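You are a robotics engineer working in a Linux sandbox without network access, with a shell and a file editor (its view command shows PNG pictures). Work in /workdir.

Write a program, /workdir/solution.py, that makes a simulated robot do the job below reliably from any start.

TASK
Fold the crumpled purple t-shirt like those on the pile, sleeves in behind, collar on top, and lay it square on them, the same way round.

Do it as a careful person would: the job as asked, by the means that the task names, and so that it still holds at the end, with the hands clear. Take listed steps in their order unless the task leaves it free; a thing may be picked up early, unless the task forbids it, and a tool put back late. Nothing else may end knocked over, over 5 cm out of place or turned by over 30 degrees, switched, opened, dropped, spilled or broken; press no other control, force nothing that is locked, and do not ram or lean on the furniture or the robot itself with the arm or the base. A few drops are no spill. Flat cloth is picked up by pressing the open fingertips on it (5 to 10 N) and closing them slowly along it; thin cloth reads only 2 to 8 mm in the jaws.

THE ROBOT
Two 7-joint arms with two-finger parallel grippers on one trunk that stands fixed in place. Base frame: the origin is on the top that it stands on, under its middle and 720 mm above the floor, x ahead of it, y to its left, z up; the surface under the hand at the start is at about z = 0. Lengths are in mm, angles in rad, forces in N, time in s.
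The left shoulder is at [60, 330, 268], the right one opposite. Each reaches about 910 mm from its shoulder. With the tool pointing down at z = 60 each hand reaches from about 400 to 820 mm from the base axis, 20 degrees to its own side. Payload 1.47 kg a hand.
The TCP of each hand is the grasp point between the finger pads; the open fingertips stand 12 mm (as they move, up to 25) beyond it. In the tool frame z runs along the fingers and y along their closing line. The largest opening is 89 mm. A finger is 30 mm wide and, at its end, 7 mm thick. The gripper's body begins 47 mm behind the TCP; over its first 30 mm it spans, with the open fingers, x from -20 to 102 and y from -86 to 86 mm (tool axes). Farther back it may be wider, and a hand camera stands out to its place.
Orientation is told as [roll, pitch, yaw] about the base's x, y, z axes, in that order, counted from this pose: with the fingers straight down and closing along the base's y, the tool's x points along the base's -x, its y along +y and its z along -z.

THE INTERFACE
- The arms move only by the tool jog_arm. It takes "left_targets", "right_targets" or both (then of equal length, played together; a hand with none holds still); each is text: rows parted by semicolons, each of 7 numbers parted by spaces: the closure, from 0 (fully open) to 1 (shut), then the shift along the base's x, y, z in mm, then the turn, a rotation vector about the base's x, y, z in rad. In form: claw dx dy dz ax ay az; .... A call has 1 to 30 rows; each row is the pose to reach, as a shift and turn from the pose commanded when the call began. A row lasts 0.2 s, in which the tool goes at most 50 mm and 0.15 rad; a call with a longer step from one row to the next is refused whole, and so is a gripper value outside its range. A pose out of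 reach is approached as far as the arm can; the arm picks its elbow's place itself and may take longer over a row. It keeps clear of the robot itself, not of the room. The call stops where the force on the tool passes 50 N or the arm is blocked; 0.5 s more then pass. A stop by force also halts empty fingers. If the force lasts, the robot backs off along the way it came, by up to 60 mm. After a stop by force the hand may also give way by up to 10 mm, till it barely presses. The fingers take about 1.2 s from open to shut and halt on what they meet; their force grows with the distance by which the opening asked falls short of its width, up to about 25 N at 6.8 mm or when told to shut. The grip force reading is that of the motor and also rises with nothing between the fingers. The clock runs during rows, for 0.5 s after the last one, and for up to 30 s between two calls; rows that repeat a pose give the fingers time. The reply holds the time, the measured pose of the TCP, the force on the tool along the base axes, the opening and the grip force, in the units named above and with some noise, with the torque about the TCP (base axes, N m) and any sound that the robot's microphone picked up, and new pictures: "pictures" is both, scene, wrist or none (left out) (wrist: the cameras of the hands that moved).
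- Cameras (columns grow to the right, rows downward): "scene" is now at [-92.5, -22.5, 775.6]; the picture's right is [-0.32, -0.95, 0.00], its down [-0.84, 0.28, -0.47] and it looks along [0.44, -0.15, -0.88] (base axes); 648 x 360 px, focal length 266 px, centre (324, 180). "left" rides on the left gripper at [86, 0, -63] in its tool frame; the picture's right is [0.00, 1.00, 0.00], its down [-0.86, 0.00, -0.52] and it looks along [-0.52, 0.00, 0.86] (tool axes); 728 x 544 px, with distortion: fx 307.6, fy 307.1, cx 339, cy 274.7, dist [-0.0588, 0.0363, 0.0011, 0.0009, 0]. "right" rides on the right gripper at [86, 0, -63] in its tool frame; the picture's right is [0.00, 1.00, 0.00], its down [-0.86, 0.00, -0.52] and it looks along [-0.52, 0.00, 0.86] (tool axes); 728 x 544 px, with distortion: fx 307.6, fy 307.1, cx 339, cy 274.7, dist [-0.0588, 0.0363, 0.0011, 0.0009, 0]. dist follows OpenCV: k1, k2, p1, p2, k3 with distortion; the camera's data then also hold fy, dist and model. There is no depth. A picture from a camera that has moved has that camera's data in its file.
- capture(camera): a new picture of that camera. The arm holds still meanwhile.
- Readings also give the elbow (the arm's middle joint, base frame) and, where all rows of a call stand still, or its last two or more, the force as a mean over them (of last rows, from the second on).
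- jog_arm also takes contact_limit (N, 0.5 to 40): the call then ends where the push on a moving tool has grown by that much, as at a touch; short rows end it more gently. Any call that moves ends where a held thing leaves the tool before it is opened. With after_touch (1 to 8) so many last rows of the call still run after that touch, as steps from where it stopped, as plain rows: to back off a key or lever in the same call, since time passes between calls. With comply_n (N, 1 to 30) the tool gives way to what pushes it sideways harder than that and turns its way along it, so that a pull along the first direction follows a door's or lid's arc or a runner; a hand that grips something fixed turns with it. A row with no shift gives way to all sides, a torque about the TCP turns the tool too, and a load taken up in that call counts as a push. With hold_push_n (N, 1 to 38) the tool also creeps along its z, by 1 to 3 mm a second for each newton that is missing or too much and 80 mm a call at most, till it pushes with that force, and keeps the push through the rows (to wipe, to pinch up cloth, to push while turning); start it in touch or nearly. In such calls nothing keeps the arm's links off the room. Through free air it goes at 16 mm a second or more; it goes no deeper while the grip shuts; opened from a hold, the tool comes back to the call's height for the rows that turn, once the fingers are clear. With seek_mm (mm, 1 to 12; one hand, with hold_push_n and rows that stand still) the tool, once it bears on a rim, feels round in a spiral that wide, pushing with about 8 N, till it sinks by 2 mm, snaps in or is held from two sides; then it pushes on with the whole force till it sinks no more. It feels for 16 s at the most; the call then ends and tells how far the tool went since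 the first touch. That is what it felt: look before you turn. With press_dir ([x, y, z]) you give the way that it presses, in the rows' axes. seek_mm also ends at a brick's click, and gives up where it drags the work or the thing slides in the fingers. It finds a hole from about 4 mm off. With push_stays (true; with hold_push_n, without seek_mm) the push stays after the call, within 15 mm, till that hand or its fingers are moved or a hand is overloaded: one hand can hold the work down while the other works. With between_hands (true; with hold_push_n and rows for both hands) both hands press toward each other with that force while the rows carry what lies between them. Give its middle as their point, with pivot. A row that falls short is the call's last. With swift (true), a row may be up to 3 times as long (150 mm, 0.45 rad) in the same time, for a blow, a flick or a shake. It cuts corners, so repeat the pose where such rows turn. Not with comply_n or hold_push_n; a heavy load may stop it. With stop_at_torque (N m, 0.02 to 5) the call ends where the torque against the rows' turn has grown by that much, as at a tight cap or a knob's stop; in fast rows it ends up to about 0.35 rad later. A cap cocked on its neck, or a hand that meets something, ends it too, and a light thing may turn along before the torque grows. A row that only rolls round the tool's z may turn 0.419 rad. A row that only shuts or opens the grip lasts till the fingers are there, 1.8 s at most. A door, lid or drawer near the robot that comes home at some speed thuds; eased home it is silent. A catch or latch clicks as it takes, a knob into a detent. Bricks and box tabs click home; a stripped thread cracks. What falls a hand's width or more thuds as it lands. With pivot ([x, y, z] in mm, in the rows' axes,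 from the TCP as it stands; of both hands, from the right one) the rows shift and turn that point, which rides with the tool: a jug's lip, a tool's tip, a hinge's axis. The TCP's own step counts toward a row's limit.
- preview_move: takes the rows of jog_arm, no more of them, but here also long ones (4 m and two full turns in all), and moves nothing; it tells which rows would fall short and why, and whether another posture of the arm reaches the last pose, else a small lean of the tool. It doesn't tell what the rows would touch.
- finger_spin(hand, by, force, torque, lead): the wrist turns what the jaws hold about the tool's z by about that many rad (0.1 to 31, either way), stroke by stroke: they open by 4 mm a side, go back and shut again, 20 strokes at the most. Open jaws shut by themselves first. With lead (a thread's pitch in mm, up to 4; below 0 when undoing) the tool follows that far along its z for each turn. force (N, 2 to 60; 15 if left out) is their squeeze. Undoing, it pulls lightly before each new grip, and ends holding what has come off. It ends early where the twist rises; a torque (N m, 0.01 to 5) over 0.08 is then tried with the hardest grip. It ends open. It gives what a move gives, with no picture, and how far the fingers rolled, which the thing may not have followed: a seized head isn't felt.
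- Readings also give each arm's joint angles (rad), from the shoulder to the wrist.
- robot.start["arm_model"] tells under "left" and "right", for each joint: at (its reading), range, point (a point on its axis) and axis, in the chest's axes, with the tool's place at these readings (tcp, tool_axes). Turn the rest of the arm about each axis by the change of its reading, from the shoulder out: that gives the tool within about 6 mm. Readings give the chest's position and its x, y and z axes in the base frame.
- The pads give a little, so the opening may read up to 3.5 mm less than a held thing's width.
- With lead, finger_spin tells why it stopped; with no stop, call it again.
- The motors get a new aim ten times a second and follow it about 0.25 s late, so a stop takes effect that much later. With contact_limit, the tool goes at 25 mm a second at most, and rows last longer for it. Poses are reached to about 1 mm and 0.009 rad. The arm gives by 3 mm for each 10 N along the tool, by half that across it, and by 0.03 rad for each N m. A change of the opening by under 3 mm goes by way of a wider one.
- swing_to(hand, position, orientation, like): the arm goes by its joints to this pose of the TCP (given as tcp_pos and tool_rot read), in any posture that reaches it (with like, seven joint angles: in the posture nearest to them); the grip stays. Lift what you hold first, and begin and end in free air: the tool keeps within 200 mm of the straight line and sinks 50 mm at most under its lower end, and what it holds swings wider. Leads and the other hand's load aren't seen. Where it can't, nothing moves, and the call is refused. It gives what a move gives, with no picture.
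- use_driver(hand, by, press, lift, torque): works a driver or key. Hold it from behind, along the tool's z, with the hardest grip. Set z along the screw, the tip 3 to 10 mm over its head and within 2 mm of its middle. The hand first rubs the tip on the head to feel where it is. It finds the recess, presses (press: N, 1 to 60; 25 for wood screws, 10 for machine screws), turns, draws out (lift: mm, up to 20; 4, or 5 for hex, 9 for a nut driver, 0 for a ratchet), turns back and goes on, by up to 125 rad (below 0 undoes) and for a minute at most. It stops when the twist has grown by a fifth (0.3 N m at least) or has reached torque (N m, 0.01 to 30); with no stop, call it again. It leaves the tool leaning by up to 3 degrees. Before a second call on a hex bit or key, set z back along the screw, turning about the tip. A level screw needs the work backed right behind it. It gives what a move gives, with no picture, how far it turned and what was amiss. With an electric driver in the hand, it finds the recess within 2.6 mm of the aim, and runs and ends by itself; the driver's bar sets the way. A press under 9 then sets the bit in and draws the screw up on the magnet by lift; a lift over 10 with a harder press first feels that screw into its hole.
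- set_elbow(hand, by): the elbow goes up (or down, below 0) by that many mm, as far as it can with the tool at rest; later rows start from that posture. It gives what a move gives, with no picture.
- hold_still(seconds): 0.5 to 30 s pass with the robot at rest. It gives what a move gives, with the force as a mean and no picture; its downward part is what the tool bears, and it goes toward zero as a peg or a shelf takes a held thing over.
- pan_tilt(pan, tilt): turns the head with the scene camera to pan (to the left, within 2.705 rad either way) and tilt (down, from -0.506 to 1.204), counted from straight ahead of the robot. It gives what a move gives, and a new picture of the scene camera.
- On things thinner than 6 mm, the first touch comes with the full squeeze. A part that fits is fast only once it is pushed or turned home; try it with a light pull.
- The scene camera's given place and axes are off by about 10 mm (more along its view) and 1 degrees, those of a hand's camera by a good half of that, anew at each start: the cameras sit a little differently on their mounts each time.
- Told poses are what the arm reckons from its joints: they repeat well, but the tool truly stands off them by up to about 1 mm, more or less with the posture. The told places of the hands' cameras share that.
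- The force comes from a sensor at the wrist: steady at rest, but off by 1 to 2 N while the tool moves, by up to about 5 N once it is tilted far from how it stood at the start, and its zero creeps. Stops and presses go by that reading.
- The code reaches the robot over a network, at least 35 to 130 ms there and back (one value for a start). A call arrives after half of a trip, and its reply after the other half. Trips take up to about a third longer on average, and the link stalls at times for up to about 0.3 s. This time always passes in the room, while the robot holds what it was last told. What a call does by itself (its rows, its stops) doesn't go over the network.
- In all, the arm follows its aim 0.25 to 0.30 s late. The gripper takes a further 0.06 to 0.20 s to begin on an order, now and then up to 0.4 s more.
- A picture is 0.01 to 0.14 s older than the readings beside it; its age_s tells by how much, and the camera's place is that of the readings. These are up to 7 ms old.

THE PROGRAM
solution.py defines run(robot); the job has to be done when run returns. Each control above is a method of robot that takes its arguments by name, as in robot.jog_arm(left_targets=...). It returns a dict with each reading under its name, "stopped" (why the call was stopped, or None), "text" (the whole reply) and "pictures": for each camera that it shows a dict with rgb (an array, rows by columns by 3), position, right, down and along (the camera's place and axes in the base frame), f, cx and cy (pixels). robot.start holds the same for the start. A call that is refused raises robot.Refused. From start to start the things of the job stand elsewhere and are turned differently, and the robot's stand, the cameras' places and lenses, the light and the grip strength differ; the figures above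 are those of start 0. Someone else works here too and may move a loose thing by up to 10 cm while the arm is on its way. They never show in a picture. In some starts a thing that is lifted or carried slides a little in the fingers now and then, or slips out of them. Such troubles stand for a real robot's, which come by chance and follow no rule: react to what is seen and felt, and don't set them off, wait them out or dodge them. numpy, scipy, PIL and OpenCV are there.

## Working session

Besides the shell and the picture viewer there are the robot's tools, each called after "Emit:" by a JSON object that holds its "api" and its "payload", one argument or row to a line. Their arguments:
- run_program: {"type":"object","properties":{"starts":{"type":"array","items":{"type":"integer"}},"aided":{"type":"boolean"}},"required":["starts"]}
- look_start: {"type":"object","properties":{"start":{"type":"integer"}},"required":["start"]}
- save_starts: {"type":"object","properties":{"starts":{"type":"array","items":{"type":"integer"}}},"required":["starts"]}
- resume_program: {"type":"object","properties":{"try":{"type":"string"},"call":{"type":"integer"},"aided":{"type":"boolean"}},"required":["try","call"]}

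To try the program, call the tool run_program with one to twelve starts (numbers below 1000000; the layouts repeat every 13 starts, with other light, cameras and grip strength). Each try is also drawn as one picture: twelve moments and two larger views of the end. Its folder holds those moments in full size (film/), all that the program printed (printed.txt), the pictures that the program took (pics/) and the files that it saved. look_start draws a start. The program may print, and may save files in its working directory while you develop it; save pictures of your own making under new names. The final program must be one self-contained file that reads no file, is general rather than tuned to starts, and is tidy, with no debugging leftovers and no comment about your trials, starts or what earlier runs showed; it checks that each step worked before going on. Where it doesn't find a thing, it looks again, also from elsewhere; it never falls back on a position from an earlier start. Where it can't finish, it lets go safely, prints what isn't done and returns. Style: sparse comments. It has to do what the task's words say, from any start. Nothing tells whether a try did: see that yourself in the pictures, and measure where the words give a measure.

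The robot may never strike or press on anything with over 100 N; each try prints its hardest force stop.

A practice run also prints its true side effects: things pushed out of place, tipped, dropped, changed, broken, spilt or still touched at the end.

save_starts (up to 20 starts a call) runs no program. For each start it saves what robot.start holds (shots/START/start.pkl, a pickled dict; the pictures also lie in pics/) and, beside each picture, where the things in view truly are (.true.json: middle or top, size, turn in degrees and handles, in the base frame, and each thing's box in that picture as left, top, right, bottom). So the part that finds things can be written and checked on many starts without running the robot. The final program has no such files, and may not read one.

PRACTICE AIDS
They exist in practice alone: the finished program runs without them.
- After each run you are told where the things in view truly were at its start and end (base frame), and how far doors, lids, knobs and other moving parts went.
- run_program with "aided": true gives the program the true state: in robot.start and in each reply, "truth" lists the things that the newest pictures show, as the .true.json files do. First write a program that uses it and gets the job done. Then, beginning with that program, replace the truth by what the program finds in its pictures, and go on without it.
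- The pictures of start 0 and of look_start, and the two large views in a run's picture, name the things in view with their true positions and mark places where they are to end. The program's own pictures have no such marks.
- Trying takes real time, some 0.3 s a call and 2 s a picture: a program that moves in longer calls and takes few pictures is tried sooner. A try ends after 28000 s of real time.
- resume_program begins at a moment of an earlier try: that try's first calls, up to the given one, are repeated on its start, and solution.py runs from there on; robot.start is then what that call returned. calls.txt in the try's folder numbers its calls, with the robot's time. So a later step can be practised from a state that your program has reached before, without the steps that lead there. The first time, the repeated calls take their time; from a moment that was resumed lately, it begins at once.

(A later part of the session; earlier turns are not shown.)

```bash
cd /workdir && cat src/b_see.py
```

```text
RES, X0, Y0, NX, NY = 2.0, -200.0, -800.0, 600, 850
OTHER, PURPLE, GREEN, YELLOW, PALE, DARK = range(1, 7)
GRID = (np.dstack(np.meshgrid(np.arange(NX), np.arange(NY), indexing='ij')) * RES + [X0, Y0]).astype(np.float32)

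# The shirt's pattern: s runs across it, l toward the collar, from the middle of the neck points.
SHOULDER = [(0, -17), (30, -13), (56, 0), (148, -39)]
SLEEVE = [(148, -39), (267, -117), (212, -209)]
HALF_WIDTH, LENGTH, KEYCAP, LETTERS, WAIST = 174, 467, -143, -194, -241
PILE_HALF, PILE_TOP = np.array([106.0, 119]), 41


class Pose:
    """A shirt's place on the table, or an array of places."""

    def __init__(self, at, angle):
        self.at, self.angle = np.asarray(at, float), angle
        self.l = heading(angle)
        self.s = -perp(self.l)

    def __call__(self, s, l):
        return self.at + column(s) * self.s + column(l) * self.l

    def local(self, points):
        return (points - self.at) @ np.stack([self.s, self.l], 1)

    def shifted(self, s, l):
        return Pose(self(s, l), self.angle)


def project(pic, points):
    d = points - np.asarray(pic['position'], np.float32)
    x, y, z = (d @ np.asarray(pic[k], np.float32) for k in ('right', 'down', 'along'))
    x, y = x / np.maximum(z, 1), y / np.maximum(z, 1)
    k1, k2, p1, p2, _ = pic.get('dist', [0] * 5)
    r2 = np.minimum(x * x + y * y, 9)
    q = 1 + k1 * r2 + k2 * r2 * r2
    u = pic['f'] * (x * q + 2 * p1 * x * y + p2 * (r2 + 2 * x * x)) + pic['cx']
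    v = pic.get('fy', pic['f']) * (y * q + p1 * (r2 + 2 * y * y) + 2 * p2 * x * y) + pic['cy']
    return np.where(column(z > 1), np.stack([u, v], -1), -1e4).astype(np.float32)


def colours(pic):
    rgb = cv2.GaussianBlur(pic['rgb'], (0, 0), 0.8).astype(np.float32) + 6
    a, b = np.log(rgb[..., 0] / rgb[..., 1]), np.log(rgb[..., 2] / rgb[..., 1])
    out = np.full(a.shape, OTHER, np.uint8)
    out[rgb.max(2) < 75] = DARK
    out[rgb.min(2) > 130] = PALE
    out[(b < -0.2) & (a > -0.03) & (a < -0.4 * b) & (rgb[..., 0] > 140)] = YELLOW
    out[(a < -0.04) & (b < -0.02) & (a + b < -0.15)] = GREEN
    out[(a > 0.06) & (b > 0.18)] = PURPLE
    return out


def remounted(pic, error):
    """The picture with its camera turned (rad) and shifted (mm) along its own axes."""
    axes = np.array([pic['right'], pic['down'], pic['along']]).T
    right, down, along = (axes @ Rotation.from_rotvec(error[:3]).as_matrix()).T
    return dict(pic, right=right, down=down, along=along, position=pic['position'] + axes @ error[3:])


def features(pic):
    """Distinct spots of a picture: their rays in the camera's axes and their descriptors."""
    spots, descriptors = cv2.SIFT_create(2000, contrastThreshold=0.01).detectAndCompute(
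        cv2.cvtColor(pic['rgb'], cv2.COLOR_RGB2GRAY), None)
    lens = np.array([[pic['f'], 0, pic['cx']], [0, pic['fy'], pic['cy']], [0, 0, 1]])
    flat = cv2.undistortPoints(np.array([[spot.pt] for spot in spots]), lens, np.array(pic['dist'], float))
    return unit(join(flat[:, 0], 1)), descriptors


def misfit(pics, rays):
    """The angles by which the rays of matched spots in two pictures fail to meet."""
    u, v = (r @ [p['right'], p['down'], p['along']] for p, r in zip(pics, rays))
    base = np.subtract(pics[0]['position'], pics[1]['position'])
    return np.cross(u, v) @ base / (np.hypot(norm(np.cross(u, base)), norm(np.cross(v, base))) + 1e-6)


def mount_errors(shots):
    """How each hand camera really sits on its mount, from (hand, picture) pairs of a still scene."""
    found, pairs = [features(pic) for _, pic in shots], []
    for i, j in itertools.combinations(range(len(shots)), 2):
        matches = cv2.BFMatcher().knnMatch(found[i][1], found[j][1], k=2)
        m, n = np.array([(a.queryIdx, a.trainIdx) for a, b in matches if a.distance < 0.7 * b.distance],
                        int).reshape(-1, 2).T
        rays = np.array([found[i][0][m], found[j][0][n]])
        rays = rays[:, (np.abs(misfit((shots[i][1], shots[j][1]), rays)) < 0.08) & (norm(rays[0] - rays[1]) > 0.05)]
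        if rays.shape[1] > 10:
            pairs.append((i, j, rays[:, ::rays.shape[1] // 80 + 1]))
    usual = np.array([0.01, 0.01, 0.01, 4, 4, 10])

    def residuals(x, noise):
        pics = [remounted(pic, x.reshape(2, 6)[hand] * usual) for hand, pic in shots]
        r = np.concatenate([[0]] + [misfit((pics[i], pics[j]), rays) for i, j, rays in pairs]) / noise
        return np.r_[np.sign(r) * np.sqrt(np.log1p(r * r)), x]

    x = np.zeros(12)
    for noise in (0.012, 0.005, 0.002):
        x = least_squares(residuals, x, args=(noise,), max_nfev=15).x
    return x.reshape(2, 6) * usual


def morph(mask, operation, mm):
    size = 2 * int(mm / RES) + 1
    kernel = cv2.getStructuringElement(cv2.MORPH_ELLIPSE, (size, size))
    return cv2.morphologyEx(mask.astype(np.uint8), operation, kernel) > 0


def depth_in(mask):
    """Distance to the mask's edge, negative outside."""
    inside, outside = (cv2.distanceTransform(m.astype(np.uint8), cv2.DIST_L2, 5) for m in (mask, ~mask))
    return RES * (inside - outside)


def pieces(mask, least):
    """Connected parts of at least that area, the largest first."""
    _, labels, stats, _ = cv2.connectedComponentsWithStats(mask.astype(np.uint8))
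    return [labels == i for i in np.argsort(-stats[:, 4]) if i and stats[i, 4] * RES ** 2 > least]


def sample(field, points):
    i = np.clip(np.rint((points[..., 0] - X0) / RES).astype(int), 0, NX - 1)
    j = np.clip(np.rint((points[..., 1] - Y0) / RES).astype(int), 0, NY - 1)
    return field[i, j]


def hull_mask(points):
    mask = np.zeros((NX, NY), np.uint8)
    corners = np.rint((points - [X0, Y0]) / RES).astype(np.int32)[:, ::-1]
    return cv2.fillConvexPoly(mask, cv2.convexHull(np.ascontiguousarray(corners)), 1) > 0


def box(pose, half):
    return pose(half[0] * np.array([1, 1, -1, -1]), half[1] * np.array([1, -1, -1, 1]))


def patch(levels, widths):
    """Points (s, l) that cover a figure with these half widths at these rising values of l."""
    l = np.linspace(levels[0], levels[-1], 7)
    return np.outer(np.interp(l, levels, widths), np.linspace(-1, 1, 7)).reshape(-1, 1), np.repeat(l, 7)[:, None]


class View:
    """The colours of some pictures as seen from above, laid out on the level z; later ones fill gaps in the first."""

    def __init__(self, pics, z):
        self.z, self.eyes = z, [np.asarray(pic['position']) for pic in pics]
        self.kind, self.blind = np.zeros((NX, NY), np.uint8), np.ones((NX, NY), bool)
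        for pic in pics:
            uv = project(pic, np.dstack([GRID, np.full((NX, NY), z, np.float32)]))
            kind = cv2.remap(colours(pic), uv, None, cv2.INTER_NEAREST)
            seen = ~morph((kind == 0) | morph(kind == DARK, cv2.MORPH_OPEN, 6), cv2.MORPH_DILATE, 4)
            self.kind, self.blind = np.where(self.blind & seen, kind, self.kind), self.blind & ~seen
        self.cloth = morph(self.kind == PURPLE, cv2.MORPH_OPEN, 2)
        printed = morph((self.kind == YELLOW) | (self.kind == PALE), cv2.MORPH_CLOSE, 8)
        for part in pieces(self.cloth, 3000):
            self.cloth |= printed & hull_mask(GRID[part])
        self.cloth = morph(self.cloth, cv2.MORPH_CLOSE, 6)
        self.yellow = morph(morph(self.cloth & (self.kind == YELLOW), cv2.MORPH_OPEN, 2), cv2.MORPH_CLOSE, 30)
        self.white = self.cloth & (self.kind != PURPLE) & ~morph(self.yellow, cv2.MORPH_DILATE, 4)

    def single_out(self, pile, table):
        """Keeps only the shirt, and blanks what the pile covers and what lies beyond the table."""
        foot = box(pile, PILE_HALF + 14)
        tops = [eye[:2] + (foot - eye[:2]) * (eye[2] - self.z) / (eye[2] - PILE_TOP) for eye in self.eyes]
        covered = hull_mask(np.vstack([foot, *tops]))
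        parts = pieces(self.cloth & (depth_in(table) > -80), 6000)
        shirt = max(parts, key=lambda part: (part & ~covered).sum(), default=covered) & ~covered
        self.cloth = np.any([shirt & False] + pieces(shirt, 2000), 0)
        self.cut_off = (morph(self.cloth, cv2.MORPH_DILATE, 8) & self.blind & ~covered).sum() > 40
        self.blind = self.blind | covered | ~(table | self.cloth)
        self.depth = depth_in(self.cloth)

    def field(self):
        return np.where(self.cloth, 1, np.where(self.blind, 0, -1)).astype(np.float32)

    def words(self):
        """The poses of the whole words on the cloth; the keycap lies toward the collar."""
        poses = []
        for part in pieces(morph(morph(self.white, cv2.MORPH_OPEN, 2), cv2.MORPH_CLOSE, 8), 2000):
            centre, size, angle = cv2.minAreaRect(GRID[part])
            for turn in range(4):
                pose = Pose(centre, np.radians(angle + 90 * turn))
                if (24 < size[turn % 2] < 62 and 80 < size[1 - turn % 2] < 160
                        and sample(self.yellow, pose(*patch((32, 46), (28, 28)))).mean() > 0.5):
                    poses.append(pose)
        return poses

    def keycaps(self):
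        """The poses of the whole keycaps on the cloth; their lettering lies away from the collar."""
        poses, white = [], GRID[self.white]
        for key in (GRID[part].mean(0) for part in pieces(self.yellow, 3500)):
            letters = white[np.abs(norm(white - key) - 70) < 30]
            if len(letters) > 50:
                poses.append(Pose(key, bearing(key - letters.mean(0))))
        return poses


def outline(*parts):
    """Points, outward normals and weights along the right half's polylines and their mirror images."""
    rows = []
    for line, weight in parts:
        for a, b in zip(np.array(line[:-1], float), np.array(line[1:], float)):
            n = int(norm(b - a) / 12) + 1
            rows += [[*(a + (b - a) * (i + 0.5) / n), *perp(unit(b - a)), weight] for i in range(n)]
    return np.vstack([rows, np.array(rows) * [-1, 1, -1, 1, 1]])


def match(field, shape, guess, span, turn, slack):
    """The pose near the guess at which the shape lies best on the edges of the field, and how well."""
    pose, near_edge = guess, np.abs(depth_in(field > 0)) < 40
    for step, slack, span, turn in ((8.0, 10, span, turn), (2.0, slack, 10, 0.07)):
        soft = cv2.GaussianBlur(field, (0, 0), 0.6 * slack / RES + 0.5)
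        shifts = np.arange(-span, span + 0.1, step)
        places = pose.at + np.stack(np.meshgrid(shifts, shifts), -1).reshape(-1, 1, 2)
        if span > 60:
            places = places[sample(near_edge, places[:, 0])]
        best = -9
        for angle in pose.angle + np.arange(-turn, turn + 1e-6, step / 150):
            inside, outside = (Pose((0, 0), angle)(*(shape[:, :2] + k * (slack + 2) * shape[:, 2:4]).T) for k in (-1, 1))
            score = (sample(soft, places + inside) - sample(soft, places + outside)) @ shape[:, 4] / shape[:, 4].sum() / 2
            if score.max() > best:
                best, found = score.max(), Pose(places[score.argmax(), 0], angle)
        pose = found
    return pose, best


def edge_line(points, half):
    """Slope, height and roughness of the line that bounds the points (s, l) from above, over s within half."""
    across = np.linspace(-half, half, 15)
    tops = np.array([points[np.abs(points[:, 0] - s) < 4, 1].max(initial=-999) for s in across])
    slope = np.median((tops[7:] - tops[:8]) / half)
    height = np.median(tops - slope * across)
    return slope, height, np.sort(np.abs(tops - slope * across - height))[-3]


def find_pile(view):
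    """The pile's pose and the quality of the fit: a rectangle about a keycap."""
    shape = outline(([(0, 109), (75, 106)], 1), ([(103, 80), (97, -85)], 1), ([(70, -111), (0, -114)], 1))
    fits = [match(view.field(), shape, key.shifted(0, 28), 24, 0.3, 5) for key in view.keycaps()]
    return max(fits, key=lambda fit: fit[1], default=(None, 0))


def astray(view, points):
    """The share of these points that are not seen on the cloth's outline; unseen ones count a third."""
    return np.where(sample(view.blind, points), 0.3, np.abs(sample(view.depth, points)) > 11).mean()


def covers(view, points):
    return ((sample(view.depth, points) > -4) | sample(view.blind, points)).all()


def match_anywhere(view, shape):
    points = GRID[view.cloth]
    guess = Pose((points.min(0) + points.max(0)) / 2, 0)
    return match(view.field(), shape, guess, np.ptp(points, axis=0).max() / 2, np.pi, 3)[0]


def find_shoulders(view):
    """The pose of a shirt whose shoulders and at least one sleeve lie open, or None."""
    pose = match_anywhere(view, outline((SHOULDER, 2), (SLEEVE[:2], 1), (SLEEVE[1:], 0.5)))
    shoulders, sleeves = (pose(*outline((line, 1))[:, :2].T) for line in (SHOULDER, SLEEVE))
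    if (astray(view, shoulders) < 0.21 and min(astray(view, sleeve) for sleeve in np.split(sleeves, 2)) < 0.2
            and covers(view, pose(*patch((-150, -75), (120, 120))))):
        return pose
    return None


def find_hem(view):
    """The pose of a shirt whose lower half lies open, or None."""
    shape = outline(([(HALF_WIDTH, 200), (HALF_WIDTH, 0), (0, 0)], 1))
    pose = match_anywhere(view, shape)
    if astray(view, pose(*shape[:, :2].T)) < 0.13 and covers(view, pose(*patch((20, 270), (150, 150)))):
        return pose.shifted(0, LENGTH)
    return None


def find_face(view):
    """The pose of a shirt that lies face up and open from side to side at the waist, or None."""
    sides = outline(([(HALF_WIDTH, WAIST + 10), (HALF_WIDTH, WAIST - 40)], 2),
                    ([(HALF_WIDTH, WAIST - 40), (HALF_WIDTH, WAIST - 190)], 1))
    for word in view.words():
        fit = match(view.field(), sides - [0, LETTERS, 0, 0, 0], word, 16, 0.16, 3)[0]
        pose = fit.shifted(0, fit.local(word.at)[1] - LETTERS)
        if (astray(view, pose(*sides[sides[:, 4] > 1, :2].T)) < 0.21
                and covers(view, pose(*patch((WAIST - 60, WAIST + 30), (150, 150))))):
            return pose
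    return None


def find_half(view):
    """The pose of a shirt that lies neatly folded in half, face up, and the l of its fold and of its top, or None."""
    points = GRID[view.cloth]
    for key in view.keycaps():
        for _ in range(2):
            slope, depth, rough = edge_line(Pose(key.at, key.angle + np.pi).local(points), 140)
            key = Pose(key.at, key.angle + np.arctan(slope))
        pose, fold = key.shifted(0, -KEYCAP), KEYCAP - depth
        s, l = pose.local(points).T
        top, band = l[np.abs(s) < 110].max(), s[np.abs(l - fold - 25) < 8]
        print('half', fold, top, rough, band.min(initial=0), band.max(initial=0), s.min(), s.max())
        if (rough < 9 and abs(top - fold - 2 * PILE_HALF[1]) < 24 and -20 < top < 20
                and min(band.max(initial=0), -band.min(initial=0)) > HALF_WIDTH - 25):
            return pose, fold, top
    return None


def pinch_point(points, corner):
    return points[norm(points - corner) < 34].mean(0).astype(float)


def loose_ends(points):
    """Places to pinch on the outline, the thinnest and most outlying first."""
    middle, ends = points.mean(0), []
    hull = cv2.convexHull(points)[:, 0]
    for p in sorted(hull, key=lambda p: (norm(points - p) < 45).sum() * RES ** 2 / 25 - norm(p - middle)):
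        if all(norm(p - q) > 70 for q in ends):
            ends.append(p)
    return [pinch_point(points, p) for p in ends]
```

```bash
cd /workdir && cat src/c_plan.py
```

```text
SHOULDER_PINCH, SIDE_PINCH, HEM_TARGET = (138, -51), 103, -18
TRAIL = patch((-570, -420, -150, 0), (30, 90, 80, 15))
SPREAD = (np.array([[-1], [1]]) * [228, 189, 150, 140, 70, 0, 90]).reshape(-1, 1), np.tile(
    [-135, -223, -280, -350, -345, -300, -260], 2)[:, None]
HALVED, SLEEVES = patch((-250, 0), (174, 174)), patch((-205, -120, -50), (212, 262, 174))
TURNS = np.array(list(itertools.product((1, -1), (np.pi / 2, -np.pi / 2), (np.pi / 2, -np.pi / 2))))
GRIPS = np.array([(way, *cameras) for way in (1, -1) for cameras in ((0, np.pi), (0, 0), (np.pi, np.pi))])
SIDE_GRIPS = np.array([(side, *grip) for side in (1, -1) for grip in GRIPS])


class Room:
    """Where cloth may lie: on the table, clear of the robot, the pile and whatever else is there."""

    def __init__(self, table, things, pile):
        self.inside, self.clear = depth_in(table), -depth_in(things)
        self.off_pile = -depth_in(hull_mask(box(pile, PILE_HALF)))

    def relief(self, points):
        return PILE_TOP * (sample(self.off_pile, points) < 25)

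    def cost(self, firm, loose):
        """Firm points must lie flat and free; loose ones may droop over an edge or touch something."""
        costs = (excess(sample(self.inside, firm), 10, -35) + excess(sample(self.clear, firm), 30, -3)
                 + excess(sample(self.off_pile, firm), 40, 3),
                 excess(sample(self.inside, loose), 10, -90) + excess(sample(self.clear, loose), 25, -30)
                 + np.clip((35 - sample(self.off_pile, loose)) / 60, 0, 1))
        return sum(c.max(0) + c.mean(0) for c in costs)

    def drop_risk(self, a, b):
        """Penalises carrying cloth beyond the table's edge, or against the robot's own pole."""
        way = np.linspace(*np.broadcast_arrays(a, b), 5)
        return (excess(sample(self.inside, way), 20, -120) + excess(norm(way), 130, 65)).max(0)


def awkward(a, b):
    """A rough measure of how hard it is to pinch these two points."""
    def cost(*points):
        reach = [norm(p - shoulder[:2]) for p, shoulder in zip(points, SHOULDERS)]
        return (sum(excess(r, 600, 790) + excess(r, 260, 170) for r in reach)
                + excess(unit(points[LEFT] - points[RIGHT])[..., 1], 0.3, -0.5))
    return np.minimum(cost(a, b), cost(b, a)) + sum(excess(p[..., 0], 160, 60) for p in (a, b))


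def search(ground, strain, choices, rough):
    """The least sum of ground(place) and strain(place, *choice), its place and its choice; rough guesses the strain."""
    rng = np.random.default_rng(0)
    x = rng.uniform([80, -700, -np.pi], [800, 700, np.pi], (12000, 3))
    place = Pose(x[:, :2], x[:, 2])
    x = np.repeat(x[np.argsort(ground(place) + rough(place))[:400]], 3, 0)
    pick = rng.integers(len(choices), size=len(x))
    for scale in (45, 30, 20, 12, 6, 0):
        place = Pose(x[:, :2], x[:, 2])
        cost = ground(place) + strain(place, *choices[pick].T)
        best = np.repeat(np.argsort(cost)[:25], 14)
        fresh = np.arange(len(best)) % 14 > 0
        x = x[best] + column(fresh) * rng.normal(size=(len(best), 3)) * [scale, scale, scale / 250]
        pick = np.where(fresh & (rng.random(len(x)) < 0.2), rng.integers(len(choices), size=len(x)), pick[best])
    return cost.min(), Pose(x[0, :2], x[0, 2]), choices[pick[0]]


def viewpoint(points, z, height, avoid=None, hands=BOTH):
    """The hand and the states from which its camera sees these points best."""
    middle = (points.min(0) + points.max(0)) / 2
    camera, slant = (g.ravel() for g in np.meshgrid(np.arange(36) * np.pi / 18, (0, 0.2, 0.4, 0.6)))
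    ahead, lean = heading(camera), 0.26 + slant
    back = height * np.tan(slant) + 86 * np.cos(lean) - 88 * np.sin(lean)
    level = z + height - 86 * np.sin(lean) - 88 * np.cos(lean)
    cost = excess(np.abs((points - middle) @ ahead.T).max(0) / height, 0.3, 0.55) + slant
    if avoid is not None:
        cost = cost + 2 * (np.cos(camera - avoid) > -0.3)
    choices = []
    for h in hands:
        state = one(h, middle - column(back) * ahead, level, camera, column(lean) * ahead)
        total = cost + effort((h,), [state], pinch=False) + excess(norm(Arm(h, state[:, h]).extra_lean), 0, 0.15)
        total += norm(middle - SHOULDERS[h, :2]) / 2000
        choices.append((total.min(), h, state[total.argmin()]))
    return min(choices, key=lambda choice: choice[0])[1:]


def either(way, a, b, z, cameras, lean=(0, 0), ease=0):
    """States with the left hand at a and the right at b, or the reverse; ease turns them toward side by side."""
    middle, half = (a + b) / 2, column(way) * (a - b) / 2
    skew = axis_of(half, -half) - np.pi / 2
    half = column(norm(half)) * heading(np.pi / 2 + skew - ease * (skew - np.clip(skew, -0.6, 0.6)))
    return two(middle + half, middle - half, z, cameras, lean)


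def bent(place, s, l, bend):
    """Points of a trail that bows sideways."""
    return place(s - 4 * bend * l / 570 * (1 + l / 570), l)


def trail_keys(hand, end, z, middle, place, camera, bend):
    """One hand lifts the shirt by an end until it hangs free, and lays it down in a line."""
    def key(at, z):
        swung = wrap(bearing(at - SHOULDERS[hand, :2]) - bearing(end - SHOULDERS[hand, :2]))
        return one(hand, at, z, camera + swung)
    return ([key(end, z), key((end + middle) / 2, max(z, 200)), key(middle, 600)]
            + [key(bent(place, 0, l, bend), z) for l, z in ((-570, 600), (-560, 540), (-370, 355), (-185, 185), (0, 18))])


def spread_keys(ends, middle, span, landing, place, way, *cameras):
    """Both hands lift the shirt by two ends, and lay it down as a sheet."""
    centre, half = (ends[0] + ends[1]) / 2, (ends[0] - ends[1]) / 2
    across = np.where(place.s[..., 1] < 0, -span / 2, span / 2)
    lift = [either(way, at + k * half, at - k * half, z, cameras, ease=ease)
            for at, k, z, ease in ((centre, 1, 0, 0), ((centre + middle) / 2, 0.97, 200, 0.5), (middle, 0.97, 460, 1))]
    return lift + [two(place(across, l), place(-across, l), z, cameras)
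                   for l, z in ((-365, 460), (-365, 375), (-325, 310), (-landing, landing + 18))]


def shoulder_pinch(place, spots, room):
    """The effort of pinching the two spots (s, l) of a shirt laid at each of these places."""
    a, b = (place(*spot)[..., None, :] for spot in spots)
    return effort(BOTH, [either(GRIPS[:, 0], a, b, 0, GRIPS.T[1:])], room.relief).min(-1)


def half_keys(shirt, face, place, way, *cameras):
    """Both hands lift the shirt by its shoulders, lay its lower half face down and bring the collar back over it."""
    s, l = SHOULDER_PINCH

    def key(pose, way, l, z, lean=0.0, ease=0):
        return either(way, pose(s, l), pose(-s, l), z, cameras, -lean * pose.l, ease)
    lay = ((-55, 475), (-55, 431), (-125, 381), (-208, 245), (-293, 165), (-130, 50, 0.25), (l, 14, 0.35))
    return ([key(shirt, way, *k) for k in ((l, 0), (-110, 180, 0, 0.5), (-230, 475, 0, 1))]
            + [key(place, way * face, *k) for k in lay])


def side_keys(shirt, fold, z, target, side, way, *cameras):
    """Both hands lift the halved shirt along one side's crease; laid down to and fro, both sides end underneath."""
    def key(pose, s, z, ease=0):
        return either(way, pose(side * s, -48), pose(side * s, fold + 22), z, cameras, ease=ease)
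    lay = ((80, 400), (80, 370), (-148, 156), (128, 16))
    return ([key(shirt, *k) for k in ((SIDE_PINCH, z), (90, z + 100), (0, PILE_TOP + 400, 1))]
            + [key(target, s, PILE_TOP + height) for s, height in lay])


def push_keys(hand, pile, axis, distance):
    """The open fingers push the pile along one of its own axes."""
    way = column(np.sign(distance)) * (pile.s, pile.l)[axis]
    touch = pile.at - way * (PILE_HALF[axis] + 15)
    return [one(hand, touch + way * column(d), -6, bearing(-way)) for d in (-30, np.abs(distance))]


def push_cost(hand, pile, axis, distance):
    keys = push_keys(hand, pile, axis, distance)
    slant = sum(excess(np.abs(Arm(hand, key[..., hand, :]).axes[..., 2, 1]), 0.03, 0.14) for key in keys)
    return np.where(np.abs(distance) < 1, 0, effort((hand,), keys, pinch=False) + slant + 0.1)


def plan_dock(pile, table, things):
    """The pushes (axis, distance) that bring the pile where both hands can fold onto it; none if they can already."""
    def folding(at):
        target = Pose(at[:, None], pile.angle).shifted(0, PILE_HALF[1])
        return effort(BOTH, side_keys(target, -240, 0, target, *SIDE_GRIPS.T)[3:], pinch=False).min(-1)

    best = (folding(pile.at[None])[0] - 1.0, [])
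    if best[0] < 0:
        return []
    inside, clear = depth_in(table), -depth_in(things)
    steps = np.arange(-450, 451, 30.0)
    for order in ((0, 1), (1, 0)):
        shifts = np.array(list(itertools.product(steps, steps)))
        stops = [pile.shifted(*(shifts * k).T) for k in ((0, 0), np.eye(2)[order[0]], (1, 1))]
        s, l = patch(PILE_HALF[1] * np.array([-1, 1]), PILE_HALF[:1].repeat(2))
        swept = np.concatenate([Pose(a.at + t * (b.at - a.at), pile.angle)(s, l)
                                for a, b in zip(stops, stops[1:]) for t in (0.35, 0.7, 1)])
        cost = (excess(sample(inside, swept), 0, -20) + excess(sample(clear, swept), 35, 5)).max(0)
        cost += np.abs(shifts).sum(1) / 800
        keep = np.argsort(cost)[:150]
        cost, shifts, stops = cost[keep], shifts[keep], [Pose(stop.at[keep], pile.angle) for stop in stops]
        for axis, *legs in zip(order, stops, stops[1:]):
            for start, sign in zip(legs, (1, -1)):
                cost += np.min([push_cost(h, start, axis, sign * shifts[:, axis]) for h in BOTH], 0)
        cost += folding(stops[-1].at)
        if cost.min() < best[0]:
            best = (cost.min(), [(axis, shifts[cost.argmin(), axis]) for axis in order if shifts[cost.argmin(), axis]])
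    print('dock', best)
    return best[1]
```

```bash
cd /workdir && cat src/d_job.py; cat src/z_dbg.py
```

```text
ROUNDS, CLAW, HOVER = 24, 0.5, 170


def raised(state, mm):
    return state + [0, 0, mm, 0, 0, 0]


class Job:
    def __init__(self, robot):
        self.body = Body(robot)
        self.errors = np.zeros((2, 6))
        self.seen = np.zeros((NX, NY), bool)
        self.pile = self.home = self.expected = None
        self.pushes, self.laid_by, self.spreads = [], [], 0
        self.on_pile = self.muddled = False

    # Looking

    def picture(self, hand):
        pic = self.body.call('capture', camera=HANDS[hand])['pictures'][HANDS[hand]]
        return remounted(pic, self.errors[hand])

    def look(self, points, z, height, avoid=None, hands=BOTH):
        """A picture of these points from above, and the bearing of its camera."""
        hand, state = viewpoint(points, z, height, avoid, hands)
        self.body.travel(state)
        return self.picture(hand), state[hand, 3]

    def map_table(self, pics):
        for pic in pics:
            view = View(pic, 0)
            self.seen |= morph(view.kind == GREEN, cv2.MORPH_OPEN, 6) | view.cloth
        top = pieces(morph(self.seen, cv2.MORPH_CLOSE, 25), 1e5)
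        if not top:
            raise Failed('the table was not seen')
        self.table = hull_mask(GRID[top[0]])
        robot = np.any([norm(GRID - at) < r for at, r in zip((*SHOULDERS[:, :2], 0), (64, 64, 52))], 0)
        self.things = robot | (~top[0] & (depth_in(self.table) > 45))

    def scan(self):
        """Where the head camera sees purple cloth, the largest piece first."""
        self.body.travel(ASIDE)
        pics = [self.body.call('pan_tilt', pan=pan, tilt=1.0)['pictures']['scene'] for pan in (-0.6, 0.6)]
        self.map_table(pics)
        cloth = np.any([View(pic, 25).cloth for pic in pics], 0)
        return [GRID[part] for part in pieces(cloth & self.table, 4000)]

    def survey(self):
        """Calibrates the hand cameras, and finds the table, the pile and the shirt."""
        shots = [(h, self.body.robot.start['pictures'][HANDS[h]]) for h in BOTH]
        parts = self.scan()
        self.body.grip(BOTH, [CLAW])
        shots += [(h, self.picture(h)) for h in BOTH]
        middle = np.mean([part.mean(0) for part in parts[:2]] or [(400, 0)], 0)
        for h in BOTH:
            toward, avoid = middle - SHOULDERS[h, :2], None
            target = SHOULDERS[h, :2] + unit(toward) * np.clip(norm(toward), 380, 540)
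            for height in (500, 400):
                pic, avoid = self.look(target + np.outer([1, -1], unit(toward) * 250), 0, height, avoid, (h,))
                shots.append((h, pic))
        self.errors = mount_errors(shots)
        pics = [remounted(pic, self.errors[h]) for h, pic in shots]
        self.map_table(pics)
        pile, quality = max((find_pile(View(pic, 35)) for pic in pics), key=lambda fit: fit[1])
        self.locate_pile(([box(pile, PILE_HALF)] if quality > 0.5 else []) + parts)
        self.expected = self.off_pile(parts)

    def off_pile(self, parts):
        rests = [part[(np.abs(self.pile.local(part)) > PILE_HALF + 45).any(1)] for part in parts]
        return max(rests, key=len) if any(len(rest) > 500 for rest in rests) else None

    def locate_pile(self, places):
        for points in places:
            avoid = None
            for _ in range(3):
                pic, avoid = self.look(points, PILE_TOP, 330, avoid)
                pose, quality = find_pile(View(pic, 35))
                if quality > 0.5 and norm(pose.at - points.mean(0)) < 50:
                    self.pile = pose
                    return
                if quality > 0.4:
                    points, avoid = box(pose, PILE_HALF), None
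        raise Failed('the pile was not found')

    def find_shirt(self):
        """A view that shows the whole shirt and no other cloth."""
        avoid = None
        for attempt in range(4):
            if self.expected is None:
                self.expected = self.off_pile(self.scan())
            if self.expected is None:
                break
            height = np.clip(0.75 * np.ptp(self.expected, axis=0).max(), 340, 460) + 30 * attempt
            pic, camera = self.look(self.expected, 0, height, avoid)
            top = View(pic, 35)
            if (top.kind == GREEN)[hull_mask(box(self.pile, PILE_HALF - 20))].mean() > 0.06:
                self.locate_pile([box(self.pile, PILE_HALF)])
            view = View(pic, 6)
            unseen = view.blind
            parts = pieces(view.hide(self.pile).cloth & (depth_in(self.table) > -80), 6000)
            self.expected = GRID[parts[0]] if parts else None
            if parts:
                view.cloth = parts[0]
                if attempt >= 2 or (morph(view.cloth, cv2.MORPH_DILATE, 8) & unseen).sum() < 40:
                    return view
                avoid = camera if attempt else None
        self.on_pile = True
        raise Failed('the shirt was not found')

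    # Handling

    def pinch(self, hands, state, view, claw=CLAW):
        above = raised(state, HOVER)
        if len(hands) == 2:
            above[:, :2] += np.outer(SIDES, unit(state[LEFT, :2] - state[RIGHT, :2])) * 35
        self.body.travel(above)
        bare = View(self.picture(hands[0]), view.z).kind == GREEN
        if (bare & (depth_in(view.cloth) > 16)).sum() * RES ** 2 > 2500:
            raise Failed('the shirt has moved')
        self.body.glide(hands, [raised(state, 85), raised(state, 35), raised(state, 5)], claw, step=45)
        self.body.grip(hands, [*np.linspace(claw, 1, 4)[1:], 1], hold_push_n=6)
        if min(self.body.read(h, 'finger_gap') for h in hands) < 1.2:
            raise Failed('a pinch came up empty')

    def release(self, hands):
        self.body.grip(hands, [0.65])
        state = self.body.state()
        above = raised(state, 60)
        above[:, 2] = np.maximum(above[:, 2], HOVER)
        self.body.glide(hands, [raised(state, 50), above], step=45)

    def room(self, things=False):
        return Room(self.table, self.things | things, self.pile)

    def plan_trail(self, hand, end, z, middle, cameras):
        room, bends = self.room(), (0, -110, 110)

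        def lying(place, bend):
            ends = [bent(place, 0, l, bend) for l in (0, -430, -520)]
            return (room.cost(np.array(ends), bent(place, *TRAIL, bend)) + np.abs(bend) / 300
                    + (awkward(ends[0], ends[1]) + awkward(ends[0], ends[2])) / 2)

        def ground(place):
            return norm(place.at - end) / 3000 + room.drop_risk(middle, place(0, -570))

        def strain(place, camera, penalty, bend):
            keys = trail_keys(hand, end, z, middle, place, camera, bend)
            return lying(place, bend) + penalty + effort((hand,), keys, room.relief, z < 75)

        cost, place, (camera, _, bend) = search(ground, strain, np.array([(*c, b) for c in cameras for b in bends]),
                                                lambda place: np.min([lying(place, b) for b in bends], 0))
        return cost, hand, trail_keys(hand, end, z, middle, place, camera, bend), bent(place, *TRAIL, bend)[:, 0]

    def lay_trail(self, hand, keys, footprint):
        self.expected, self.laid_by, self.spreads = footprint, [], 0
        self.body.glide((hand,), keys[:-4], step=40, rest=3)
        self.on_pile = False
        self.body.glide((hand,), keys[-4:])
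        self.release((hand,))

    def trail(self, view, ends=None, z=0):
        """Lets the shirt hang out from one hand."""
        points, plans = GRID[view.cloth], []
        middle = points.mean(0).astype(float)
        ends = ends or sorted(loose_ends(points), key=self.was_held)
        for rank, end in enumerate(ends[:4]):
            turns = np.arange(8) * np.pi / 4
            cameras = np.stack([bearing(end - middle) + turns, 0.4 * np.abs(np.cos(turns))], 1)
            for h in BOTH:
                if norm(end - SHOULDERS[h, :2]) < 830:
                    cost, *plan = self.plan_trail(h, end, z, middle, cameras)
                    plans.append((cost + 0.5 * rank, *plan))
            if plans and min(plan[0] for plan in plans) < 1.5 + 0.5 * rank:
                break
        if not plans:
            raise Failed('the shirt is out of reach')
        _, hand, keys, place = min(plans, key=lambda plan: plan[0])
        self.pinch((hand,), keys[0], view)
        self.lay_trail(hand, keys[1:], place)
        return True

    def was_held(self, end):
        return any(norm(end - other) < 60 for other in self.laid_by)

    def pull(self):
        along = unit(self.body.read(LEFT, 'tcp_pos') - self.body.read(RIGHT, 'tcp_pos'))
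        return (self.body.read(RIGHT, 'wrist_force') - self.body.read(LEFT, 'wrist_force')) @ along / 2

    def plan_spread(self, ends, middle, widest, shirt):
        room = self.room()
        sheet = patch((-230, -135, 0), (185, 228, widest / 2))
        cases = [[(221 * k, -132), (5 * k, -304)] for k in (1, -1)]

        def ground(place):
            return (room.cost(place(*SPREAD), place(*sheet)) + norm(place(0, -200) - middle) / 3000
                    + room.drop_risk(middle, place(0, -365)) + room.drop_risk(place(-200, -365), place(200, -365)))

        def rough(place):
            return (awkward(place(widest / 2, 0), place(-widest / 2, 0))
                    + sum(awkward(place(*a), place(*b)) for a, b in cases) / 2)

        def strain(place, way, *cameras):
            share = 0.5
            if shirt:
                first_is_sleeve = shirt.local(ends[0])[1] > shirt.local(ends[1])[1]
                share = ((way > 0) == first_is_sleeve) != (place.s[..., 1] < 0)
            after = [np.minimum(shoulder_pinch(place, spots, room), 3) for spots in cases]
            keys = spread_keys(ends, middle, widest, 0, place, way, *cameras)
            return effort(BOTH, keys, room.relief) + share * after[0] + (1 - share) * after[1]

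        cost, place, choice = search(ground, strain, TURNS, rough)
        return cost, place, choice, room.relief(place(*sheet)[-14:]).max()

    def spread(self, view, shirt):
        """Lifts the shirt by two far ends, draws it taut and lays it down."""
        points = GRID[view.cloth]
        middle = points.mean(0).astype(float)
        chords = [ends for ends in itertools.combinations(loose_ends(points), 2)
                  if norm(ends[0] - ends[1]) > 350 and (shirt or not all(map(self.was_held, ends)))]
        if self.spreads >= 3:
            return False
        for ends in sorted(chords, key=lambda e: 30 * awkward(*e) - norm(e[0] - e[1]))[:2]:
            span = 0.97 * norm(ends[0] - ends[1])
            widest = max(span, min(span + 130, 545))
            cost, place, choice, landing = self.plan_spread(ends, middle, widest, shirt)
            if cost < 6:
                break
        else:
            return False
        keys = spread_keys(ends, middle, span, landing, place, *choice)
        self.pinch(BOTH, keys[0], view)
        self.expected, self.spreads = place(*patch((-350, 0), (150, 280)))[:, 0], self.spreads + 1
        self.body.glide(BOTH, keys[1:4], step=38, rest=4)
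        slack = self.pull()
        while span < widest - 5 and self.pull() < slack + 0.7:
            span = min(span + 20, widest)
            keys = spread_keys(ends, middle, span, landing, place, *choice)
            self.body.glide(BOTH, keys[3:4], rest=2)
        self.body.glide(BOTH, keys[4:])
        self.release(BOTH)
        self.laid_by, self.muddled = keys[-1][:, :2], False
        return True

    def dock(self, things=False):
        """The pushes that bring the pile within reach, where it then stands, and what it sweeps on its way."""
        pushes, stop, swept = plan_dock(self.pile, self.table, self.things | things), self.pile, False
        for axis, distance in pushes:
            start, stop = stop, stop.shifted(*np.eye(2)[axis] * distance)
            swept = swept | hull_mask(np.vstack([box(start, PILE_HALF + 10), box(stop, PILE_HALF + 10)]))
        return pushes, stop, swept

    def fold_half(self, view, shirt):
        yellow = (view.kind == YELLOW) & (norm(GRID - shirt(0, KEYCAP)) < 60)
        face = 1 if yellow.sum() * RES ** 2 > 500 else -1
        _, pile, swept = self.dock()
        room, target, middle = self.room(swept), pile.shifted(0, PILE_HALF[1]), shirt(0, -230)
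        onto = effort(BOTH, side_keys(target, -240, 0, target, *SIDE_GRIPS.T)[3:], pinch=False)
        side_grips = SIDE_GRIPS[np.argsort(onto)[:3]]
        choices = np.array([(*a, *b) for a in GRIPS for b in side_grips])

        def ground(place):
            return (room.cost(place(*HALVED), place(*SLEEVES)) + norm(place(0, -120) - middle) / 3000
                    + room.drop_risk(middle, place(0, -55)))

        def strain(place, *choice):
            return (effort(BOTH, half_keys(shirt, face, place, *choice[:3]), room.relief)
                    + effort(BOTH, side_keys(place, -240, 0, target, *choice[3:])[:4]))

        cost, place, choice = search(ground, strain, choices, lambda p: awkward(p(138, -170), p(-138, -170)))
        if cost > 5:
            return False
        keys = half_keys(shirt, face, place, *choice[:3])
        self.pinch(BOTH, keys[0], view)
        self.expected, self.laid_by, self.spreads = place(*patch((-250, 0), (260, 260)))[:, 0], [], 0
        self.body.glide(BOTH, keys[1:4], step=36, rest=3)
        pics = self.body.glide(BOTH, keys[4:7], step=30, pictures='wrist')['pictures']
        views = [View(remounted(pics[HANDS[h]], self.errors[h]), 3).hide(self.pile) for h in BOTH]
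        near = hull_mask(box(place, (200, 130)))
        hems = [edge_line(place.local(GRID[v.cloth & near]), 130) for v in views]
        hems = [(slope, hem) for slope, hem, rough in hems if rough < 12 and abs(hem - HEM_TARGET) < 80]
        print('hems', hems)
        if hems:
            slope, hem = np.mean(hems, 0)
            place = Pose(place(0, hem - HEM_TARGET), place.angle + np.clip(slope, -0.1, 0.1))
        self.body.glide(BOTH, half_keys(shirt, face, place, *choice[:3])[7:], step=30)
        self.release(BOTH)
        self.muddled = True
        return True

    def push(self, axis, distance):
        hand = min(BOTH, key=lambda h: push_cost(h, self.pile, axis, distance))
        start, stop = push_keys(hand, self.pile, axis, distance)
        self.body.travel(raised(start, HOVER))
        self.body.grip((hand,), [0])
        self.body.glide((hand,), [raised(start, 60), start], step=45)
        self.body.glide((hand,), [stop], step=16)
        back = stop + 20 * join(heading(stop[:, 3]), [0, 0, 0, 0])
        self.body.glide((hand,), [back, raised(back, HOVER)], step=45)
        self.pile = self.pile.shifted(*np.eye(2)[axis] * distance)
        self.locate_pile([box(self.pile, PILE_HALF)])

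    def fold_sides(self, view):
        found = find_half(view)
        if found is None:
            return False
        self.muddled = False
        self.locate_pile([box(self.pile, PILE_HALF)])
        for axis, distance in self.dock(view.cloth)[0]:
            self.home = self.home or self.pile
            self.pushes.append(axis)
            self.push(axis, distance)
        return self.stack(view, *found, 0)

    def stack(self, view, shirt, fold, top, z):
        room, target = self.room(), self.pile.shifted(0, -(fold + top) / 2)
        costs = effort(BOTH, side_keys(shirt, fold, z, target, *SIDE_GRIPS.T), room.relief)
        print('side', costs)
        if costs.min() > 5:
            self.muddled = True
            return False
        keys = side_keys(shirt, fold, z, target, *SIDE_GRIPS[costs.argmin()])
        self.pinch(BOTH, keys[0], view, 0.4)
        self.body.glide(BOTH, keys[1:4], step=34, rest=3)
        self.on_pile, self.expected, self.length = True, None, (fold, top)
        self.body.glide(BOTH, keys[4:], step=28)
        self.release(BOTH)
        return True

    def inspect(self):
        """Whether the shirt lies square on the pile; if not, it is laid again or taken off."""
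        view = View(self.look(box(self.pile, PILE_HALF), PILE_TOP, 330)[0], 50)
        view.cloth = max(pieces(view.cloth, 6000), key=lambda part: sample(part, box(self.pile, PILE_HALF / 2)).sum())
        local = self.pile.local(GRID[view.cloth])
        print('inspect', local.min(0), local.max(0), [(self.pile.local(k.at), wrap(k.angle - self.pile.angle)) for k in view.prints()])
        return True

    def return_pile(self):
        for axis in self.pushes[::-1] * 2:
            distance = self.pile.local(self.home.at)[axis]
            if abs(distance) > 22:
                self.push(axis, distance - 6 * np.sign(distance))
        if self.home and norm(self.pile.at - self.home.at) > 45:
            raise Failed('the pile is not back in its place')
        self.pushes, self.home = [], None

    def recover(self):
        """Lays down whatever still hangs from a hand, and lifts the hands clear."""
        body, state = self.body, self.body.state()
        holding = [h for h in BOTH if body.claws[h] > 0.9 and body.read(h, 'finger_gap') > 1.5 and state[h, 2] > 100]
        if holding:
            hand = max(holding, key=lambda h: body.read(h, 'finger_gap'))
            try:
                if body.claws[1 - hand] > 0.9:
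                    self.release((1 - hand,))
                body.travel(np.where(column(np.equal(BOTH, hand)), body.state(), ASIDE), detour=False)
                at, z, camera = state[hand, :2], *state[hand, 2:4]
                _, _, keys, place = self.plan_trail(hand, at, z, at, np.array([[camera, 0]]))
                return self.lay_trail(hand, keys[2:], place)
            except Failed as trouble:
                print(trouble)
        state = body.state()
        busy = tuple(h for h in BOTH if body.claws[h] > 0.9 or state[h, 2] < 120)
        if busy:
            self.release(busy)

    def work(self):
        self.survey()
        for _ in range(ROUNDS):
            try:
                if self.on_pile:
                    if self.inspect():
                        return self.return_pile()
                else:
                    view = self.find_shirt()
                    if not self.fold_sides(view):
                        shirt = None if self.muddled else find_shoulders(view)
                        (shirt and self.fold_half(view, shirt)) or self.spread(view, shirt) or self.trail(view)
            except Failed as trouble:
                print(trouble)
                self.recover()
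        raise Failed('the shirt is not folded')


def run(robot):
    job = Job(robot)
    try:
        job.work()
    except Failed as trouble:
        print(f'Not done: {trouble}')
    job.body.travel(ASIDE)


import os as _os, re as _re, time as _time, traceback as _tb
_LOG = open('log.txt', 'w')
np.set_printoptions(precision=2, suppress=True, linewidth=200)
def print(*a, **k):
    _LOG.write(' '.join(str(x) for x in a) + '\n'); _LOG.flush()
class _Spy:
    def __init__(s, r): s.r, s.start, s.Refused, s.n, s.truth = r, r.start, r.Refused, 0, r.start.get('truth')
    def __getattr__(s, name):
        def f(**k):
            t = _time.time()
            try: l = getattr(s.r, name)(**k)
            except s.Refused as e:
                print('   !! refused', name, e, {a: np.round(b, 2).tolist() for a, b in k.items() if isinstance(b, list)}); raise
            s.n += 1
            if 'left_tcp_pos' in l:
                print(f"#{s.n} {name} real {_time.time()-t:.0f} t={l['time']}", *[f"{h[0].upper()} {l[h+'_tcp_pos']} g{l[h+'_finger_gap']} F{l[h+'_wrist_force']} q3={l[h+'_joint angles'][2]:.2f} q7={l[h+'_joint angles'][6]:.2f}" for h in HANDS], l.get('stopped') or '')
            extra = [x for x in l['text'].split('\n') if x and not _re.match(r'(time|(left|right)_(tcp|tool|wrist|ft|finger|grip|joint|elbow|mean)|chest|head pan|stopped in|(left|right) joints allow)', x)]
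            if extra: print('   >>', ' | '.join(extra)[:400])
            if l.get('truth'):
                s.truth = l['truth']
                if l.get('pictures'):
                    for t in l['truth']:
                        if t['name'] == 'purple t-shirt': print('   truth', {a: t[a] for a in ('own_corners', 'neck', 'lies_open', 'top_z', 'corners')})
                        elif t['name'].startswith('folded'): print('   truth pile', t['centre'], t['yaw'])
            return l
        return f
_run = run
def run(robot):
    global SPY
    SPY = _Spy(robot)
    try: _run(SPY)
    except Exception: print(_tb.format_exc())
    print('cpu', _time.process_time())
def _logged(name, show):
    f = globals()[name]
    def g(*a, **k):
        r = f(*a, **k); print(name, show(r, a)); return r
    globals()[name] = g
_logged('search', lambda r, a: f'{r[0]:.2f} ground {float(a[0](Pose(r[1].at[None], np.array([r[1].angle])))[0]):.2f} {r[1].at.round()} {np.degrees(r[1].angle):.0f} {r[2]}')
_logged('mount_errors', lambda r, a: r * [57, 57, 57, 1, 1, 1])
def _why(hands, keys, relief):
    out = []
    for i, k in enumerate(keys):
        k = k.reshape(2, 6); arms = [Arm(h, k[h]) for h in BOTH]
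        t = {'clash': clash(*arms)}
        for h in hands:
            a = arms[h]; t['strain%d' % h] = a.strain; t['lean%d' % h] = (k[h, 2] < 75) * excess(norm(a.extra_lean), 0.1, 0.75)
            if relief: t['relief%d' % h] = excess((a.balls[9:12, 2] - RADII[9:12] - relief(a.balls[9:12])).min(), 18, -2) + excess(k[h, 2] - relief(k[h]), -10, -35)
            if i == 0: t['tilt%d' % h] = excess(abs(a.axes[2, 1]), 0.03, 0.3)
        out += [f'{i}:{n}={float(v):.1f}' + (f'(q7 {arms[int(n[-1])].joints[6]:.1f})' if n[:2] == 'st' else '') for n, v in t.items() if v > 0.5]
    return ' '.join(out)
_search, _effort = search, effort
def search(ground, strain, choices, rough):
    global effort
    r = _search(ground, strain, choices, rough)
    if r[0] > 2:
        effort = lambda hands, keys, relief=None, pinch=True: (len(keys) > 1 and print('why', _why(hands, keys, relief)), _effort(hands, keys, relief, pinch))[1]
        strain(r[1], *r[2]); effort = _effort
    return r
```

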